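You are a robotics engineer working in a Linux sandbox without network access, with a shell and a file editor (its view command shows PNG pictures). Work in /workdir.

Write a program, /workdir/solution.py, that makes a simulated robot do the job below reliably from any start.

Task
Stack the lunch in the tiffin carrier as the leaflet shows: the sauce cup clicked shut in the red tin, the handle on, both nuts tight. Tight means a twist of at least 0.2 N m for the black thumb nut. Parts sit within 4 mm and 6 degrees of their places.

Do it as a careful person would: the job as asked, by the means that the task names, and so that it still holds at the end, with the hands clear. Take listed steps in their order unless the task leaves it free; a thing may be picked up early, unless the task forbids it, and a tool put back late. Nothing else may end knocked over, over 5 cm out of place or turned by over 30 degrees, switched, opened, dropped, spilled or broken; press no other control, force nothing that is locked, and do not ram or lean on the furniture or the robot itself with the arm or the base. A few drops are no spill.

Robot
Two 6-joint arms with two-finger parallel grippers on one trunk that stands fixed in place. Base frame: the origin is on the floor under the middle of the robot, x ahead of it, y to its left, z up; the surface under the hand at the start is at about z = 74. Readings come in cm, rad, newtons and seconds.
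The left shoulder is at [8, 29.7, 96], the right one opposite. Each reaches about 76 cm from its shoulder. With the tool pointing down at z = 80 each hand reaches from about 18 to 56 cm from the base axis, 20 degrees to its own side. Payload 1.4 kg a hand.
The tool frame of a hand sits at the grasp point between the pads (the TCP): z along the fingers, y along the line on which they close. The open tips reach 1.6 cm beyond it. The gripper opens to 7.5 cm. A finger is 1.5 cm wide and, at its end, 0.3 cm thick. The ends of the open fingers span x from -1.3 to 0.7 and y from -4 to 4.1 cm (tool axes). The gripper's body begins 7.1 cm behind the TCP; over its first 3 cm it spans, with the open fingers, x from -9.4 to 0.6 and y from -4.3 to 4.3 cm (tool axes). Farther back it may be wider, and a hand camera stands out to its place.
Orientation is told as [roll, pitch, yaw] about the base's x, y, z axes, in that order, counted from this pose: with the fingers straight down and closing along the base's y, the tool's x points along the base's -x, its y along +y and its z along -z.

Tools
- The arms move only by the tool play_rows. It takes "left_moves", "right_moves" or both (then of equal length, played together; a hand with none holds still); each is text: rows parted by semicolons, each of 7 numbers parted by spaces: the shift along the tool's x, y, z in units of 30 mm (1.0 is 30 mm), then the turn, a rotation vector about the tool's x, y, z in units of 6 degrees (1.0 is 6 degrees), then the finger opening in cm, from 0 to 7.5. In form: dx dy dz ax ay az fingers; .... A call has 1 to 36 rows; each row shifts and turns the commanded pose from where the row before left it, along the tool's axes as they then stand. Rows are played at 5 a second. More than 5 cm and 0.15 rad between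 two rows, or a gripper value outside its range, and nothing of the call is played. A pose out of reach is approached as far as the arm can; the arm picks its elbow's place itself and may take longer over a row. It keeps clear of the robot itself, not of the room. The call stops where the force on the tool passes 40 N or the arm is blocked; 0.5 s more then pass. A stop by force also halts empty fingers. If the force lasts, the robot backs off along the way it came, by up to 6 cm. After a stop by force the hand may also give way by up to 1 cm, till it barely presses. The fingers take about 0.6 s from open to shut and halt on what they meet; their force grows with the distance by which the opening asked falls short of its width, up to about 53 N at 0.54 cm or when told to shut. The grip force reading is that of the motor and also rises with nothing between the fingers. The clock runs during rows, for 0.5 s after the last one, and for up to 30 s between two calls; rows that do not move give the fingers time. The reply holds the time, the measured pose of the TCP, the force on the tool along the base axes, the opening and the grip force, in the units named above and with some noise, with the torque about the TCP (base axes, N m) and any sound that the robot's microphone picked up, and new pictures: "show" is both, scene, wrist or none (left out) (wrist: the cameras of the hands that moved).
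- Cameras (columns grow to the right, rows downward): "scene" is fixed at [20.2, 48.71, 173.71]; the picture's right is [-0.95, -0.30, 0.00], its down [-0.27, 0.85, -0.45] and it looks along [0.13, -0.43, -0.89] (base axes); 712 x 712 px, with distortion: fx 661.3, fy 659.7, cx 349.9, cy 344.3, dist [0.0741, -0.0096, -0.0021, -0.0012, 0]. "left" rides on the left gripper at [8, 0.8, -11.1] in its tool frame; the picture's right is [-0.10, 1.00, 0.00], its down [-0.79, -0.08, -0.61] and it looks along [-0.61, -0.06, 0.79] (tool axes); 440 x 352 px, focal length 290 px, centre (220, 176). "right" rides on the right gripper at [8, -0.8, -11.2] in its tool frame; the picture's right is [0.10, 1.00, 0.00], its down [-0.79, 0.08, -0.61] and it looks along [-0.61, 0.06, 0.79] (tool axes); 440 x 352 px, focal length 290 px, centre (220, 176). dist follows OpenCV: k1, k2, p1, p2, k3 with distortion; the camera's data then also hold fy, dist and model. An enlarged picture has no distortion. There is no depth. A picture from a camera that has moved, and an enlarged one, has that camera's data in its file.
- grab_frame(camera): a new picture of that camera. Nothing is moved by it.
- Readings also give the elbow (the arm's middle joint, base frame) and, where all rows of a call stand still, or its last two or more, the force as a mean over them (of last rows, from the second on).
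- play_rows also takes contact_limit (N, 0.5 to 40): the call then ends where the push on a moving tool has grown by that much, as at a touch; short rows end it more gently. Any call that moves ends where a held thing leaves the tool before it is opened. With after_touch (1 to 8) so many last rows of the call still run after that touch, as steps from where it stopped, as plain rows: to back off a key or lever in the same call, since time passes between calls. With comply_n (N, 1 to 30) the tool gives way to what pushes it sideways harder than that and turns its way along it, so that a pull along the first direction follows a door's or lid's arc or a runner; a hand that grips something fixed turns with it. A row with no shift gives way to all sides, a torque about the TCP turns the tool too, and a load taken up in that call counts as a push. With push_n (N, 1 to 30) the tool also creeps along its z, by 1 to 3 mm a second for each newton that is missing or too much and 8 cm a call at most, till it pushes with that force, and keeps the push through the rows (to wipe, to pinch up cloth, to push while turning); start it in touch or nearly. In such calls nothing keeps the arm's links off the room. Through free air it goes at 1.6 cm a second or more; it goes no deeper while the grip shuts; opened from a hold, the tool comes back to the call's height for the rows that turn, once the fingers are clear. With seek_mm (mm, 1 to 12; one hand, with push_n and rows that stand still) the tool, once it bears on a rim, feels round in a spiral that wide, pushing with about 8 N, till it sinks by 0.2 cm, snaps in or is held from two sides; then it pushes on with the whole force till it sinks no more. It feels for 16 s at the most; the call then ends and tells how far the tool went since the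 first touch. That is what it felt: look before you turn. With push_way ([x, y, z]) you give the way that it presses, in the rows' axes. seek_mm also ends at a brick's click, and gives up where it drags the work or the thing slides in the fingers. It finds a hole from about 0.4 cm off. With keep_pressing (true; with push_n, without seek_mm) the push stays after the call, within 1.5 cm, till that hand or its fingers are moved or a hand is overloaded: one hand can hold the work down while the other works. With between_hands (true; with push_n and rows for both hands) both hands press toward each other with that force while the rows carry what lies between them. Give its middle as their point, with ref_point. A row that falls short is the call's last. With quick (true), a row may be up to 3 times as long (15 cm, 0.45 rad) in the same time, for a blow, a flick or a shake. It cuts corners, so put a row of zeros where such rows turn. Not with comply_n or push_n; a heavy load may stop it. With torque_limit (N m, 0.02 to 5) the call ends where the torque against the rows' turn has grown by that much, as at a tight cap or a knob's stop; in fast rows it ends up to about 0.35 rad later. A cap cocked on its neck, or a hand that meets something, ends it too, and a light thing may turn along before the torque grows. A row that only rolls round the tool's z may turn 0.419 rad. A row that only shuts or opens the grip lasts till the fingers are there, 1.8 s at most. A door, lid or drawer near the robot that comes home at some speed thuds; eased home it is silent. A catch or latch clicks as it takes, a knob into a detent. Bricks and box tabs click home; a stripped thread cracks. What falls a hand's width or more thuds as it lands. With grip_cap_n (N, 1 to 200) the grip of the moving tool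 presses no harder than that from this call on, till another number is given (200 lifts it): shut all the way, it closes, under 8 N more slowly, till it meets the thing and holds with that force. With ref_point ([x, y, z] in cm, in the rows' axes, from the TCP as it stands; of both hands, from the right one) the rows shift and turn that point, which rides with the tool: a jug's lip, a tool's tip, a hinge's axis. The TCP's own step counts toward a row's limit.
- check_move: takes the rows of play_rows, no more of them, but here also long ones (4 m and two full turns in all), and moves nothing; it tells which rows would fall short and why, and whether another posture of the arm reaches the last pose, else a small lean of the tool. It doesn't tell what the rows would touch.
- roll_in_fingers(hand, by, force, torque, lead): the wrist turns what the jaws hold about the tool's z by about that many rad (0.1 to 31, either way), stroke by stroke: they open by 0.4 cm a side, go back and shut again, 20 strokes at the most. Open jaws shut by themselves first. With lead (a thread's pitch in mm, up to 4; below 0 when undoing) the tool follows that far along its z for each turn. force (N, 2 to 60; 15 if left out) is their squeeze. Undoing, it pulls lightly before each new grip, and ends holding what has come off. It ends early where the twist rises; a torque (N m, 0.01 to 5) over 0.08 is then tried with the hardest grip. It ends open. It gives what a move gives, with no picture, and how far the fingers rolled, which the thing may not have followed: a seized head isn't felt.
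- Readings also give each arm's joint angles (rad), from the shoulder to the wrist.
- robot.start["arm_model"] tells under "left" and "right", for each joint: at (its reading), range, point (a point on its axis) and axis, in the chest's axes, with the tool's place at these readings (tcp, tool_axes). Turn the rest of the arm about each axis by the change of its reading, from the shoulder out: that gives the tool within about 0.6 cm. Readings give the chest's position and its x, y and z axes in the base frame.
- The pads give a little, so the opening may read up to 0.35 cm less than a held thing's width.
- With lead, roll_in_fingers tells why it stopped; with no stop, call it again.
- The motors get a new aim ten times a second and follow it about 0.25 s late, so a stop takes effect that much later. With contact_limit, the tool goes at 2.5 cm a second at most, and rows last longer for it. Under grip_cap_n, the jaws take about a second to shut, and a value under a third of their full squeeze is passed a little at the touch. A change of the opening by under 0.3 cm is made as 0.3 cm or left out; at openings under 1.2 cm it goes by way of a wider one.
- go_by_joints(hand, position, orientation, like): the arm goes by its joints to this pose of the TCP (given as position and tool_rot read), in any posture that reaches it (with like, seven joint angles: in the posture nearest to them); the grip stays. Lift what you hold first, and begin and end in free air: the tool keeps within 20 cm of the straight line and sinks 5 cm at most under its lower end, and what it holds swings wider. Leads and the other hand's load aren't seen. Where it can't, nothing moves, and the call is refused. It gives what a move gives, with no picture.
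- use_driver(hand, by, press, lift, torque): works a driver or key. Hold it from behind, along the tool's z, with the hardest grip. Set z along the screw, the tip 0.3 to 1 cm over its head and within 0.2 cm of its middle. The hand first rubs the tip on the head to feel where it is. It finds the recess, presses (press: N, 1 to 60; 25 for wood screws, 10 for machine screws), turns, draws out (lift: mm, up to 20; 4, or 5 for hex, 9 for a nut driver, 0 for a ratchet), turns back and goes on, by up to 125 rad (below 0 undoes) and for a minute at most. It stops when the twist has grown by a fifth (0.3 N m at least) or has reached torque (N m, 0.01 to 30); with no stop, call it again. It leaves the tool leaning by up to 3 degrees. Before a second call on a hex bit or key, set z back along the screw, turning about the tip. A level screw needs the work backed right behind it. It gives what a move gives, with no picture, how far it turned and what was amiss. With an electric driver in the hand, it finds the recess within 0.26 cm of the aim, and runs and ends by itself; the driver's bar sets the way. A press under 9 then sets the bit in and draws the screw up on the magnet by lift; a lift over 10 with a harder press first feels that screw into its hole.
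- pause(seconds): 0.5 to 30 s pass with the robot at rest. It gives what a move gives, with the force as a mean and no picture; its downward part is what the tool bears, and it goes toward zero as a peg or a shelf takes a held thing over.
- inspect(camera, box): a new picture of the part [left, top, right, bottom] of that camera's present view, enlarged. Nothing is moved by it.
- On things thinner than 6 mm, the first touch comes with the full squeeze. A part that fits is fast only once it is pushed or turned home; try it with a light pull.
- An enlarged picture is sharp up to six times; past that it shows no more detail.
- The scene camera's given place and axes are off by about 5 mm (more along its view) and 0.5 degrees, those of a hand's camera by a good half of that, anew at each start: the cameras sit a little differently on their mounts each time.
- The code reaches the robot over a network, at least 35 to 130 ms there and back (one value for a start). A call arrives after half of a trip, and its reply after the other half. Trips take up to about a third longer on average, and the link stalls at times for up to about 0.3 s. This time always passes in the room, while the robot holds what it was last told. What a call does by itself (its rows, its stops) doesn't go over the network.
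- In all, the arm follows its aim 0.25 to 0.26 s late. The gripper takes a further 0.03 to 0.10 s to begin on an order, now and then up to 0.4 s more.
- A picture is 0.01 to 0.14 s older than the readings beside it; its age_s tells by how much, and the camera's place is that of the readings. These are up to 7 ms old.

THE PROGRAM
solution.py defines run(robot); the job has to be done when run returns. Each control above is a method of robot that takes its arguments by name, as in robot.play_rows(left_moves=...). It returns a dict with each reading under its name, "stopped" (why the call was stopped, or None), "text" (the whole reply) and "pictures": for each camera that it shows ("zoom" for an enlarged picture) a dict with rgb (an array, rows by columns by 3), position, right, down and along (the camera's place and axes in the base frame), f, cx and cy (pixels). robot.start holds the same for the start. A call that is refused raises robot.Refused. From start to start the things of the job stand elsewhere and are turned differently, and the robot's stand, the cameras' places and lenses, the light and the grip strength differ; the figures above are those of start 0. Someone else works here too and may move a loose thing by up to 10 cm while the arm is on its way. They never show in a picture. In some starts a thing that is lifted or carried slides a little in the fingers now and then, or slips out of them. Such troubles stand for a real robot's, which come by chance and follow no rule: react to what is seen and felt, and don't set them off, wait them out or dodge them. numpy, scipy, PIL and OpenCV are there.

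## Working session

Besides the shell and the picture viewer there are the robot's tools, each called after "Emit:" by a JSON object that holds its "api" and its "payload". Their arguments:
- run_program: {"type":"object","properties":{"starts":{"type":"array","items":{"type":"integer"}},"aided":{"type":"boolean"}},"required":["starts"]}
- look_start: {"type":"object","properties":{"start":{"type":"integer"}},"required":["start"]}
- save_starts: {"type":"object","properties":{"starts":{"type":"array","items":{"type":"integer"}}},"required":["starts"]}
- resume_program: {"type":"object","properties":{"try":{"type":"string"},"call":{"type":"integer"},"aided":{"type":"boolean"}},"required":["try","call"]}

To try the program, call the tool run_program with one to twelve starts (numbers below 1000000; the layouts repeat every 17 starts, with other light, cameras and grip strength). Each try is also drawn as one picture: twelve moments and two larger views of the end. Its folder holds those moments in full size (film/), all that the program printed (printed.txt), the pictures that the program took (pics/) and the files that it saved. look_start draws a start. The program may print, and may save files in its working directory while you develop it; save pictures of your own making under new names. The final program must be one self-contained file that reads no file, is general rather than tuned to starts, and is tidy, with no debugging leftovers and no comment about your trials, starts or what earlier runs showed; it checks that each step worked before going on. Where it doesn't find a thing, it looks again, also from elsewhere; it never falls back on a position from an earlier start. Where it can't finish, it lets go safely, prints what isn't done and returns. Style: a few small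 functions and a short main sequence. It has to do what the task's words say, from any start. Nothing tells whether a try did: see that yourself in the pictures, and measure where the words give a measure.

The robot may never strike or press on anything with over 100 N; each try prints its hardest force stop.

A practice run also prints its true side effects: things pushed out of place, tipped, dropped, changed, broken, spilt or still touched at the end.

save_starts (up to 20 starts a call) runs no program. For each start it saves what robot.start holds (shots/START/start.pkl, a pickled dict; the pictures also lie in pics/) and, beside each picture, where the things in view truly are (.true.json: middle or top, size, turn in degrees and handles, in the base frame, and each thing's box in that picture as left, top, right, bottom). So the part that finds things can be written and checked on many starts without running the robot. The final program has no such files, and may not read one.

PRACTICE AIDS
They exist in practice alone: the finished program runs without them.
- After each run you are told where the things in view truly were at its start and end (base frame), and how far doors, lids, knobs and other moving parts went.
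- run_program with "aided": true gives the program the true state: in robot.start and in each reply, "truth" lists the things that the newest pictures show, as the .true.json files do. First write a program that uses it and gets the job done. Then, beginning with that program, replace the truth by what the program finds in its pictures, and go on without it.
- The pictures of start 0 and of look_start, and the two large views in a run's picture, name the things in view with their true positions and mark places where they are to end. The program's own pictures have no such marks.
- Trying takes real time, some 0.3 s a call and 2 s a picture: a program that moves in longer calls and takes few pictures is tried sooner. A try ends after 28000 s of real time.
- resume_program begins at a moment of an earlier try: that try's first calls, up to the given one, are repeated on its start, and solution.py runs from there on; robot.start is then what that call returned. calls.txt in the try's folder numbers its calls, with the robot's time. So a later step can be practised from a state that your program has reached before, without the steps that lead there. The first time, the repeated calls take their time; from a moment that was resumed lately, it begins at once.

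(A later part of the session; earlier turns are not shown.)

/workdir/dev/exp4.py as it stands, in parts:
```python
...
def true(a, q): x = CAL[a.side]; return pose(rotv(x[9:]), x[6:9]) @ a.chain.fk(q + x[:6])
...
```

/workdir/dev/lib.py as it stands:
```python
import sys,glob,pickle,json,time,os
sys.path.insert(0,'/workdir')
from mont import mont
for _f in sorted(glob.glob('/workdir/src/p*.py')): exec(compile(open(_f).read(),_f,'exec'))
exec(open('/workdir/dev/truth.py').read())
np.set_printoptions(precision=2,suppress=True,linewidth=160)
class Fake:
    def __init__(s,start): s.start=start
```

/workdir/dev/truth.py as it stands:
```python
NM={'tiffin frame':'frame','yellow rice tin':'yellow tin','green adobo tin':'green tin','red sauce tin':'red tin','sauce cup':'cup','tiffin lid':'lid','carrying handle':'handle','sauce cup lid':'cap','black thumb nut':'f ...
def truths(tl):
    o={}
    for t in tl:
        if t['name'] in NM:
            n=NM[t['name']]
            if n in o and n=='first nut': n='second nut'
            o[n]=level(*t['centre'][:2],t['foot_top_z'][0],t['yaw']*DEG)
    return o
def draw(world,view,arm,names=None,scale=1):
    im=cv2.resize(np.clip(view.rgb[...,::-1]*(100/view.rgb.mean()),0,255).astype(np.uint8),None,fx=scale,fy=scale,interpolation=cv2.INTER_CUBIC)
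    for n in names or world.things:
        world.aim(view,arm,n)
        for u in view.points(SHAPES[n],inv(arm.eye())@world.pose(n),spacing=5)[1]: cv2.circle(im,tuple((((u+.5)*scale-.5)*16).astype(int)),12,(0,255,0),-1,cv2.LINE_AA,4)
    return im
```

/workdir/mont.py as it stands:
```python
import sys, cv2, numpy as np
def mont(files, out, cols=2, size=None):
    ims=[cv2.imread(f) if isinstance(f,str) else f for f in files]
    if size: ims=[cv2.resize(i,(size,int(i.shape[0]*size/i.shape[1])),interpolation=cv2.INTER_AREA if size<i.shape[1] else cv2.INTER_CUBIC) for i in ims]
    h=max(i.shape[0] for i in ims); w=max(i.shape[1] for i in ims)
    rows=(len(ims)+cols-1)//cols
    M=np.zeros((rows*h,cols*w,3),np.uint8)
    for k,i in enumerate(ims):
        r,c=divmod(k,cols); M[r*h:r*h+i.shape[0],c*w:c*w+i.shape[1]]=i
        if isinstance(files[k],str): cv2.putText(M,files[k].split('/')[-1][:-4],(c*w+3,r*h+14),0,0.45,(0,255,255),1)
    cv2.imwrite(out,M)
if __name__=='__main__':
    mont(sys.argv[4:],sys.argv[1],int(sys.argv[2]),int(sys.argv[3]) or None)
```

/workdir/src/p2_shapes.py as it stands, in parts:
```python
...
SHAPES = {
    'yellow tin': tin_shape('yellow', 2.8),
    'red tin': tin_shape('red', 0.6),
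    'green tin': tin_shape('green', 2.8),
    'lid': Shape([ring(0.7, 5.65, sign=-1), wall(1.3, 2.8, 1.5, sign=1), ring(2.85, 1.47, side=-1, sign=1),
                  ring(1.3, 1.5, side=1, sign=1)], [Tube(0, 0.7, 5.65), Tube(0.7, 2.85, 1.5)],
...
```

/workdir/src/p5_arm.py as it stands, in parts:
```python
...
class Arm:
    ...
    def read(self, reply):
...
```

Emit:
{"api": "run_program", "payload": {"starts": [17,18,19,20,21,22,23,24,25,26,27,28]}}

```text
start 17: the program ran to its end; ended at 71 s after 41 calls; force stops 0; side effects: none; picture: runs/007_start17/film.png
truly, at the start (base frame, cm): tiffin frame middle [44.3, -5.1, 83.6], turned -159.0 degrees; yellow rice tin middle [32.2, 19.7, 76.9], turned -93.0 degrees; green adobo tin middle [46.2, 19.0, 76.9], turned -93.0 degrees; red sauce tin middle [29.9, -41.8, 76.9], turned -88.0 degrees; sauce cup middle [30.0, 35.5, 75.8], turned 30.0 degrees; tiffin lid middle [45.0, -44.1, 75.9], turned -34.0 degrees; carrying handle middle [36.3, -27.5, 78.5], turned 2.0 degrees; sauce cup lid middle [38.8, 32.9, 74.9], turned 87.0 degrees; black thumb nut middle [44.3, 36.0, 75.2], turned 97.0 degrees; black thumb nut middle [52.2, 29.7, 75.2], turned -87.0 degrees; brown tray middle [36.8, -37.5, 75.0], turned -88.0 degrees; grey tray middle [39.4, 23.4, 74.7], turned -93.0 degrees
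truly, at the end (base frame, cm): tiffin frame middle [44.3, -5.1, 83.6], turned -159.0 degrees; yellow rice tin middle [32.2, 19.7, 76.9], turned -93.0 degrees; green adobo tin middle [46.2, 19.0, 76.9], turned -93.0 degrees; red sauce tin middle [29.9, -41.8, 76.9], turned -88.0 degrees; sauce cup middle [30.0, 35.5, 75.8], turned 30.0 degrees; tiffin lid middle [45.0, -44.1, 75.9], turned -34.0 degrees; carrying handle middle [36.3, -27.5, 78.5], turned 2.0 degrees; sauce cup lid middle [38.8, 32.9, 74.9], turned 87.0 degrees; black thumb nut middle [44.3, 36.0, 75.2], turned 97.0 degrees; black thumb nut middle [52.2, 29.7, 75.2], turned -87.0 degrees; brown tray middle [36.8, -37.5, 75.0], turned -88.0 degrees; grey tray middle [39.4, 23.4, 74.7], turned -93.0 degrees
62.7

start 18: the program ran to its end; ended at 72 s after 41 calls; force stops 0; side effects: none; picture: runs/007_start18/film.png
truly, at the start (base frame, cm): tiffin frame middle [47.2, 0.1, 83.6], turned 179.0 degrees; yellow rice tin middle [36.9, 25.8, 76.9], turned -89.0 degrees; green adobo tin middle [50.9, 26.0, 76.9], turned -89.0 degrees; red sauce tin middle [36.8, -33.0, 76.9], turned -93.0 degrees; sauce cup middle [36.5, 41.9, 75.8], turned 104.0 degrees; tiffin lid middle [51.2, -38.3, 75.9], turned -32.0 degrees; carrying handle middle [44.5, -19.4, 78.5], turned -3.0 degrees; sauce cup lid middle [42.7, 39.4, 74.9], turned 91.0 degrees; black thumb nut middle [48.5, 39.5, 75.2], turned 91.0 degrees; black thumb nut middle [53.4, 38.2, 75.2], turned 157.0 degrees; brown tray middle [44.0, -29.4, 75.0], turned -93.0 degrees; grey tray middle [43.9, 29.9, 74.7], turned -89.0 degrees
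truly, at the end (base frame, cm): tiffin frame middle [47.2, 0.1, 83.6], turned 179.0 degrees; yellow rice tin middle [36.9, 25.8, 76.9], turned -89.0 degrees; green adobo tin middle [50.9, 26.0, 76.9], turned -89.0 degrees; red sauce tin middle [36.8, -33.0, 76.9], turned -93.0 degrees; tiffin lid middle [51.2, -38.3, 75.9], turned -32.0 degrees; carrying handle middle [44.5, -19.4, 78.5], turned -3.0 degrees; sauce cup lid middle [42.7, 39.4, 74.9], turned 91.0 degrees; black thumb nut middle [48.5, 39.5, 75.2], turned 91.0 degrees; black thumb nut middle [53.4, 38.2, 75.2], turned 157.0 degrees; grey tray middle [43.9, 29.9, 74.7], turned -89.0 degrees; brown tray middle [44.0, -29.4, 75.0], turned -93.0 degrees
63.7

start 19: the program ran to its end; ended at 71 s after 41 calls; force stops 0; side effects: none; picture: runs/007_start19/film.png
truly, at the start (base frame, cm): tiffin frame middle [47.7, -17.1, 83.6], turned 77.0 degrees; yellow rice tin middle [39.0, 9.2, 76.9], turned -83.0 degrees; green adobo tin middle [52.9, 10.9, 76.9], turned -83.0 degrees; red sauce tin middle [38.0, -51.9, 76.9], turned -87.0 degrees; sauce cup middle [35.3, 22.3, 75.8], turned 97.0 degrees; tiffin lid middle [52.4, -50.6, 75.9], turned 103.0 degrees; carrying handle middle [42.2, -37.6, 78.5], turned 13.0 degrees; sauce cup lid middle [43.3, 23.3, 74.9], turned 97.0 degrees; black thumb nut middle [49.0, 24.0, 75.2], turned 97.0 degrees; black thumb nut middle [55.3, 25.3, 75.2], turned 124.0 degrees; grey tray middle [45.4, 14.0, 74.7], turned -83.0 degrees; brown tray middle [44.5, -47.3, 75.0], turned -77.0 degrees
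truly, at the end (base frame, cm): tiffin frame middle [47.7, -17.1, 83.6], turned 77.0 degrees; yellow rice tin middle [39.0, 9.2, 76.9], turned -83.0 degrees; green adobo tin middle [52.9, 10.9, 76.9], turned -83.0 degrees; red sauce tin middle [38.0, -51.9, 76.9], turned -87.0 degrees; sauce cup middle [35.3, 22.3, 75.8], turned 97.0 degrees; tiffin lid middle [52.4, -50.6, 75.9], turned 103.0 degrees; carrying handle middle [42.2, -37.6, 78.5], turned 13.0 degrees; sauce cup lid middle [43.3, 23.3, 74.9], turned 97.0 degrees; black thumb nut middle [49.0, 24.0, 75.2], turned 97.0 degrees; black thumb nut middle [55.3, 25.3, 75.2], turned 124.0 degrees; brown tray middle [44.5, -47.3, 75.0], turned -77.0 degrees
63.1

start 20: the program ran to its end; ended at 78 s after 42 calls; force stops 0; side effects: none; picture: runs/007_start20/film.png
truly, at the start (base frame, cm): tiffin frame middle [37.0, -18.9, 83.6], turned 68.0 degrees; yellow rice tin middle [30.4, 5.3, 76.9], turned -88.0 degrees; green adobo tin middle [44.4, 5.8, 76.9], turned -88.0 degrees; red sauce tin middle [31.8, -56.9, 76.9], turned -103.0 degrees; sauce cup middle [27.9, 18.8, 75.8], turned 92.0 degrees; tiffin lid middle [46.2, -57.6, 75.9], turned -171.0 degrees; carrying handle middle [41.7, -44.7, 78.5], turned -13.0 degrees; sauce cup lid middle [35.9, 19.0, 74.9], turned 92.0 degrees; black thumb nut middle [41.7, 19.3, 75.2], turned 92.0 degrees; black thumb nut middle [46.2, 18.1, 75.2], turned -47.0 degrees; grey tray middle [37.2, 9.6, 74.7], turned -88.0 degrees
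truly, at the end (base frame, cm): tiffin frame middle [37.0, -18.9, 83.6], turned 68.0 degrees; yellow rice tin middle [30.4, 5.3, 76.9], turned -88.0 degrees; green adobo tin middle [44.4, 5.8, 76.9], turned -88.0 degrees; red sauce tin middle [31.8, -56.9, 76.9], turned -103.0 degrees; sauce cup middle [27.9, 18.8, 75.8], turned 92.0 degrees; tiffin lid middle [46.2, -57.6, 75.9], turned -171.0 degrees; carrying handle middle [41.7, -44.7, 78.5], turned -13.0 degrees; sauce cup lid middle [35.9, 19.0, 74.9], turned 92.0 degrees; black thumb nut middle [41.7, 19.3, 75.2], turned 92.0 degrees; black thumb nut middle [46.2, 18.1, 75.2], turned -47.0 degrees; brown tray middle [39.5, -54.5, 75.0], turned -103.0 degrees
69.8

start 21: the program ran to its end; ended at 73 s after 41 calls; force stops 0; side effects: none; picture: runs/007_start21/film.png
truly, at the start (base frame, cm): tiffin frame middle [34.9, -14.7, 83.6], turned -49.0 degrees; yellow rice tin middle [30.3, 11.0, 76.9], turned -90.0 degrees; green adobo tin middle [44.3, 11.0, 76.9], turned -90.0 degrees; red sauce tin middle [34.4, -52.2, 76.9], turned -94.0 degrees; sauce cup middle [28.3, 24.5, 75.8], turned 90.0 degrees; tiffin lid middle [48.4, -54.1, 75.9], turned 86.0 degrees; carrying handle middle [42.3, -38.7, 78.5], turned -4.0 degrees; sauce cup lid middle [36.3, 24.5, 74.9], turned 90.0 degrees; black thumb nut middle [42.1, 24.5, 75.2], turned 90.0 degrees; black thumb nut middle [47.6, 24.5, 75.2], turned 90.0 degrees; grey tray middle [37.3, 15.0, 74.7], turned -90.0 degrees; brown tray middle [41.7, -48.7, 75.0], turned -94.0 degrees; leaflet middle [72.3, -23.8, 87.3], turned -81.0 degrees
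truly, at the end (base frame, cm): tiffin frame middle [34.9, -14.7, 83.6], turned -49.0 degrees; yellow rice tin middle [30.3, 11.0, 76.9], turned -90.0 degrees; green adobo tin middle [44.3, 11.0, 76.9], turned -90.0 degrees; red sauce tin middle [34.4, -52.2, 76.9], turned -94.0 degrees; sauce cup middle [28.3, 24.5, 75.8], turned 90.0 degrees; tiffin lid middle [48.4, -54.1, 75.9], turned 86.0 degrees; carrying handle middle [42.3, -38.7, 78.5], turned -4.0 degrees; sauce cup lid middle [36.3, 24.5, 74.9], turned 90.0 degrees; black thumb nut middle [42.1, 24.5, 75.2], turned 90.0 degrees; black thumb nut middle [47.6, 24.5, 75.2], turned 90.0 degrees; brown tray middle [41.7, -48.7, 75.0], turned -94.0 degrees
64.5

start 22: the program ran to its end; ended at 65 s after 41 calls; force stops 0; side effects: none; picture: runs/007_start22/film.png
truly, at the start (base frame, cm): tiffin frame middle [44.8, -23.1, 83.6], turned -85.0 degrees; yellow rice tin middle [38.9, 2.8, 76.9], turned -91.0 degrees; green adobo tin middle [52.9, 2.7, 76.9], turned -91.0 degrees; red sauce tin middle [41.6, -55.8, 76.9], turned -84.0 degrees; sauce cup middle [37.1, 16.3, 75.8], turned 89.0 degrees; tiffin lid middle [55.2, -52.8, 75.9], turned 173.0 degrees; carrying handle middle [47.1, -41.1, 78.5], turned 6.0 degrees; sauce cup lid middle [45.1, 16.2, 74.9], turned 89.0 degrees; black thumb nut middle [50.9, 16.2, 75.2], turned 89.0 degrees; black thumb nut middle [56.4, 16.1, 75.2], turned 89.0 degrees; brown tray middle [48.2, -51.0, 75.0], turned -84.0 degrees
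truly, at the end (base frame, cm): tiffin frame middle [44.8, -23.1, 83.6], turned -85.0 degrees; yellow rice tin middle [38.9, 2.8, 76.9], turned -91.0 degrees; green adobo tin middle [52.9, 2.7, 76.9], turned -91.0 degrees; red sauce tin middle [41.6, -55.8, 76.9], turned -84.0 degrees; sauce cup middle [37.1, 16.3, 75.8], turned 89.0 degrees; tiffin lid middle [55.2, -52.8, 75.9], turned 173.0 degrees; carrying handle middle [47.1, -41.1, 78.5], turned 6.0 degrees; sauce cup lid middle [45.1, 16.2, 74.9], turned 89.0 degrees; black thumb nut middle [50.9, 16.2, 75.2], turned 89.0 degrees; black thumb nut middle [56.4, 16.1, 75.2], turned 89.0 degrees; brown tray middle [48.2, -51.0, 75.0], turned -84.0 degrees
57.8

start 23: the program ran to its end; ended at 66 s after 41 calls; force stops 0; side effects: none; picture: runs/007_start23/film.png
truly, at the start (base frame, cm): tiffin frame middle [48.9, -1.0, 83.6], turned 66.0 degrees; yellow rice tin middle [40.0, 23.5, 76.9], turned -90.0 degrees; green adobo tin middle [54.0, 23.6, 76.9], turned -90.0 degrees; red sauce tin middle [41.8, -37.6, 76.9], turned -94.0 degrees; sauce cup middle [38.0, 37.0, 75.8], turned 90.0 degrees; tiffin lid middle [55.7, -39.5, 75.9], turned 86.0 degrees; carrying handle middle [49.7, -24.1, 78.5], turned -4.0 degrees; sauce cup lid middle [46.0, 37.0, 74.9], turned 90.0 degrees; black thumb nut middle [51.8, 37.1, 75.2], turned 90.0 degrees; black thumb nut middle [57.3, 37.1, 75.2], turned 90.0 degrees; brown tray middle [49.0, -34.1, 75.0], turned -94.0 degrees; grey tray middle [47.0, 27.5, 74.7], turned -90.0 degrees
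truly, at the end (base frame, cm): tiffin frame middle [48.9, -1.0, 83.6], turned 66.0 degrees; yellow rice tin middle [40.0, 23.5, 76.9], turned -90.0 degrees; green adobo tin middle [54.0, 23.6, 76.9], turned -90.0 degrees; red sauce tin middle [41.8, -37.6, 76.9], turned -94.0 degrees; sauce cup middle [38.0, 37.0, 75.8], turned 90.0 degrees; tiffin lid middle [55.7, -39.5, 75.9], turned 86.0 degrees; carrying handle middle [49.7, -24.1, 78.5], turned -4.0 degrees; sauce cup lid middle [46.0, 37.0, 74.9], turned 90.0 degrees; black thumb nut middle [51.8, 37.1, 75.2], turned 90.0 degrees; black thumb nut middle [57.3, 37.1, 75.2], turned 90.0 degrees; brown tray middle [49.0, -34.1, 75.0], turned -94.0 degrees; grey tray middle [47.0, 27.5, 74.7], turned -90.0 degrees
58.4

start 24: the program ran to its end; ended at 71 s after 41 calls; force stops 0; side effects: none; picture: runs/007_start24/film.png
truly, at the start (base frame, cm): tiffin frame middle [39.4, -0.4, 83.6], turned -93.0 degrees; yellow rice tin middle [28.9, 23.0, 76.9], turned -91.0 degrees; green adobo tin middle [42.9, 22.8, 76.9], turned -91.0 degrees; red sauce tin middle [31.4, -34.6, 76.9], turned -93.0 degrees; sauce cup middle [27.1, 36.5, 75.8], turned 89.0 degrees; tiffin lid middle [45.7, -33.7, 75.9], turned -107.0 degrees; carrying handle middle [39.1, -21.0, 78.5], turned -3.0 degrees; sauce cup lid middle [35.1, 36.4, 74.9], turned 89.0 degrees; black thumb nut middle [40.9, 36.3, 75.2], turned 89.0 degrees; black thumb nut middle [47.8, 38.1, 75.2], turned 83.0 degrees; grey tray middle [35.9, 26.9, 74.7], turned -91.0 degrees; brown tray middle [38.6, -31.0, 75.0], turned -93.0 degrees; leaflet middle [70.1, 4.5, 87.3], turned -79.0 degrees
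truly, at the end (base frame, cm): tiffin frame middle [39.4, -0.4, 83.6], turned -93.0 degrees; yellow rice tin middle [28.9, 23.0, 76.9], turned -91.0 degrees; green adobo tin middle [42.9, 22.8, 76.9], turned -91.0 degrees; red sauce tin middle [31.4, -34.6, 76.9], turned -93.0 degrees; sauce cup middle [27.1, 36.5, 75.8], turned 89.0 degrees; tiffin lid middle [45.7, -33.7, 75.9], turned -107.0 degrees; carrying handle middle [39.1, -21.0, 78.5], turned -3.0 degrees; sauce cup lid middle [35.1, 36.4, 74.9], turned 89.0 degrees; black thumb nut middle [40.9, 36.3, 75.2], turned 89.0 degrees; black thumb nut middle [47.8, 38.1, 75.2], turned 83.0 degrees; brown tray middle [38.6, -31.0, 75.0], turned -93.0 degrees; grey tray middle [35.9, 26.9, 74.7], turned -91.0 degrees
63.5

start 25: the program ran to its end; ended at 71 s after 41 calls; force stops 0; side effects: none; picture: runs/007_start25/film.png
truly, at the start (base frame, cm): tiffin frame middle [48.4, -13.8, 83.6], turned 120.0 degrees; yellow rice tin middle [37.4, 16.6, 76.9], turned -91.0 degrees; green adobo tin middle [51.4, 16.5, 76.9], turned -91.0 degrees; red sauce tin middle [35.7, -45.8, 76.9], turned -97.0 degrees; sauce cup middle [35.5, 30.1, 75.8], turned 89.0 degrees; tiffin lid middle [50.1, -43.4, 75.9], turned -180.0 degrees; carrying handle middle [44.4, -32.8, 78.5], turned -7.0 degrees; sauce cup lid middle [43.5, 32.0, 74.9], turned -4.0 degrees; black thumb nut middle [49.3, 31.6, 75.2], turned -29.0 degrees; brown tray middle [43.2, -42.7, 75.0], turned -97.0 degrees; grey tray middle [44.4, 20.5, 74.7], turned -91.0 degrees
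truly, at the end (base frame, cm): tiffin frame middle [48.4, -13.8, 83.6], turned 120.0 degrees; yellow rice tin middle [37.4, 16.6, 76.9], turned -91.0 degrees; green adobo tin middle [51.4, 16.5, 76.9], turned -91.0 degrees; red sauce tin middle [35.7, -45.8, 76.9], turned -97.0 degrees; sauce cup middle [35.5, 30.1, 75.8], turned 89.0 degrees; tiffin lid middle [50.1, -43.4, 75.9], turned -180.0 degrees; carrying handle middle [44.4, -32.8, 78.5], turned -7.0 degrees; sauce cup lid middle [43.5, 32.0, 74.9], turned -4.0 degrees; black thumb nut middle [49.3, 31.6, 75.2], turned -29.0 degrees; black thumb nut middle [56.3, 29.0, 75.2], turned -167.0 degrees; brown tray middle [43.2, -42.7, 75.0], turned -97.0 degrees
63.5

start 26: the program ran to its end; ended at 69 s after 41 calls; force stops 0; side effects: none; picture: runs/007_start26/film.png
truly, at the start (base frame, cm): tiffin frame middle [53.0, -6.7, 83.6], turned 6.0 degrees; yellow rice tin middle [39.4, 18.5, 76.9], turned -91.0 degrees; green adobo tin middle [53.4, 18.3, 76.9], turned -91.0 degrees; red sauce tin middle [44.1, -43.7, 76.9], turned -84.0 degrees; sauce cup middle [38.3, 33.1, 75.8], turned -81.0 degrees; tiffin lid middle [58.9, -46.1, 75.9], turned 172.0 degrees; sauce cup lid middle [45.6, 31.9, 74.9], turned 89.0 degrees; black thumb nut middle [51.8, 34.2, 75.2], turned 40.0 degrees; black thumb nut middle [57.0, 33.3, 75.2], turned 50.0 degrees; brown tray middle [50.6, -39.0, 75.0], turned -84.0 degrees; grey tray middle [46.4, 22.4, 74.7], turned -91.0 degrees
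truly, at the end (base frame, cm): tiffin frame middle [53.0, -6.7, 83.6], turned 6.0 degrees; yellow rice tin middle [39.4, 18.5, 76.9], turned -91.0 degrees; green adobo tin middle [53.4, 18.3, 76.9], turned -91.0 degrees; red sauce tin middle [44.1, -43.7, 76.9], turned -84.0 degrees; sauce cup middle [38.3, 33.1, 75.8], turned -81.0 degrees; tiffin lid middle [58.9, -46.1, 75.9], turned 172.0 degrees; carrying handle middle [49.5, -29.1, 78.5], turned 6.0 degrees; sauce cup lid middle [45.6, 31.9, 74.9], turned 89.0 degrees; black thumb nut middle [51.8, 34.2, 75.2], turned 40.0 degrees; black thumb nut middle [57.0, 33.3, 75.2], turned 50.0 degrees; brown tray middle [50.6, -39.0, 75.0], turned -84.0 degrees
60.3

start 27: the program ran to its end; ended at 68 s after 41 calls; force stops 0; side effects: none; picture: runs/007_start27/film.png
truly, at the start (base frame, cm): tiffin frame middle [50.2, -2.5, 83.6], turned -41.0 degrees; yellow rice tin middle [35.4, 21.5, 76.9], turned -95.0 degrees; green adobo tin middle [49.3, 20.1, 76.9], turned -95.0 degrees; red sauce tin middle [35.3, -42.5, 76.9], turned -88.0 degrees; sauce cup middle [32.4, 35.0, 75.8], turned 108.0 degrees; tiffin lid middle [49.0, -40.6, 75.9], turned 90.0 degrees; carrying handle middle [42.1, -25.6, 78.5], turned 0.0 degrees; sauce cup lid middle [45.9, 33.5, 74.9], turned 139.0 degrees; black thumb nut middle [51.7, 31.5, 75.2], turned 169.0 degrees; black thumb nut middle [56.5, 33.2, 75.2], turned -70.0 degrees; brown tray middle [42.0, -35.6, 75.0], turned -90.0 degrees; grey tray middle [42.7, 24.8, 74.7], turned -95.0 degrees
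truly, at the end (base frame, cm): tiffin frame middle [50.2, -2.5, 83.6], turned -41.0 degrees; yellow rice tin middle [35.4, 21.5, 76.9], turned -95.0 degrees; green adobo tin middle [49.3, 20.1, 76.9], turned -95.0 degrees; red sauce tin middle [35.3, -42.5, 76.9], turned -88.0 degrees; sauce cup middle [32.4, 35.0, 75.8], turned 108.0 degrees; tiffin lid middle [49.0, -40.6, 75.9], turned 90.0 degrees; carrying handle middle [42.1, -25.6, 78.5], turned 0.0 degrees; sauce cup lid middle [45.9, 33.5, 74.9], turned 139.0 degrees; black thumb nut middle [51.7, 31.5, 75.2], turned 169.0 degrees; black thumb nut middle [56.5, 33.2, 75.2], turned -70.0 degrees; brown tray middle [42.0, -35.6, 75.0], turned -90.0 degrees; grey tray middle [42.7, 24.8, 74.7], turned -95.0 degrees
60.4

start 28: the program ran to its end; ended at 64 s after 41 calls; force stops 0; side effects: none; picture: runs/007_start28/film.png
truly, at the start (base frame, cm): tiffin frame middle [45.3, -14.9, 83.6], turned -60.0 degrees; yellow rice tin middle [43.0, 10.1, 76.9], turned -90.0 degrees; green adobo tin middle [57.0, 10.0, 76.9], turned -90.0 degrees; red sauce tin middle [39.0, -52.9, 76.9], turned 157.0 degrees; sauce cup middle [41.1, 23.6, 75.8], turned 90.0 degrees; tiffin lid middle [54.7, -54.5, 75.9], turned 76.0 degrees; carrying handle middle [51.4, -38.3, 78.5], turned -14.0 degrees; sauce cup lid middle [49.1, 23.5, 74.9], turned 90.0 degrees; black thumb nut middle [57.3, 26.8, 75.2], turned 174.0 degrees; black thumb nut middle [60.0, 22.5, 75.2], turned 122.0 degrees; brown tray middle [49.0, -48.0, 75.0], turned -104.0 degrees
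truly, at the end (base frame, cm): tiffin frame middle [45.3, -14.9, 83.6], turned -60.0 degrees; yellow rice tin middle [43.0, 10.1, 76.9], turned -90.0 degrees; green adobo tin middle [57.0, 10.0, 76.9], turned -90.0 degrees; red sauce tin middle [39.0, -52.9, 76.9], turned 157.0 degrees; sauce cup middle [41.1, 23.6, 75.8], turned 90.0 degrees; tiffin lid middle [54.7, -54.5, 75.9], turned 76.0 degrees; carrying handle middle [51.4, -38.3, 78.5], turned -14.0 degrees; sauce cup lid middle [49.1, 23.5, 74.9], turned 90.0 degrees; black thumb nut middle [57.3, 26.8, 75.2], turned 174.0 degrees; black thumb nut middle [60.0, 22.5, 75.2], turned 122.0 degrees; brown tray middle [49.0, -48.0, 75.0], turned -104.0 degrees
56.8
```

```bash
cd /workdir; ls -la --time-style=full-iso runs/007_start17 runs/007_start18 runs/007_start28 | grep -E "log|printed"; python3 - <<'E'
exec(open('/workdir/dev/lib.py').read())
LAY={}
for s in range(17):
    al=[]
    for c in ('scene','left','right'):
        for t in json.load(open(f'shots/{s}/pics/000_{c}.true.json'))['things']:
            if not any(u['name']==t['name'] and np.allclose(u['centre'],t['centre'],atol=1) for u in al): al.append(t)
    LAY[s]=truths(al); print(s,[n for n in SHAPES if n not in LAY[s]],[(t['centre'],t['size'],t['yaw']) for t in al if t['name']=='leaflet'])
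pickle.dump(LAY,open('dev/layouts.pkl','wb'))
st,log=pickle.load(open('runs/007_start26/log.pkl','rb'))
mont([p['rgb'][...,::-1].copy() for r,s,p in log],'/tmp/m.png',4)
E
```

```text
-rw-r--r--  1 agent agent 8058607 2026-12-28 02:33:07.561347265 +0000 log.pkl
-rw-r--r--  1 agent agent       5 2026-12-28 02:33:07.561347265 +0000 printed.txt
-rw-r--r--  1 agent agent 8058641 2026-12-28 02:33:07.755943336 +0000 log.pkl
-rw-r--r--  1 agent agent       5 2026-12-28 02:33:07.755943336 +0000 printed.txt
-rw-r--r--  1 agent agent 8058574 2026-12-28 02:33:02.149347067 +0000 log.pkl
-rw-r--r--  1 agent agent       5 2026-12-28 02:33:02.149347067 +0000 printed.txt
0 [] []
1 [] []
2 [] []
3 [] []
4 [] [([72.3, -23.8, 87.3], [42.0, 19.3, 26.5], -81.0)]
5 [] []
6 [] []
7 [] []
8 [] []
9 [] []
10 [] []
11 ['grey tray'] []
12 [] []
13 [] []
14 [] []
15 [] [([67.2, 2.3, 87.3], [42.0, 19.3, 26.5], -85.0)]
16 [] []
```

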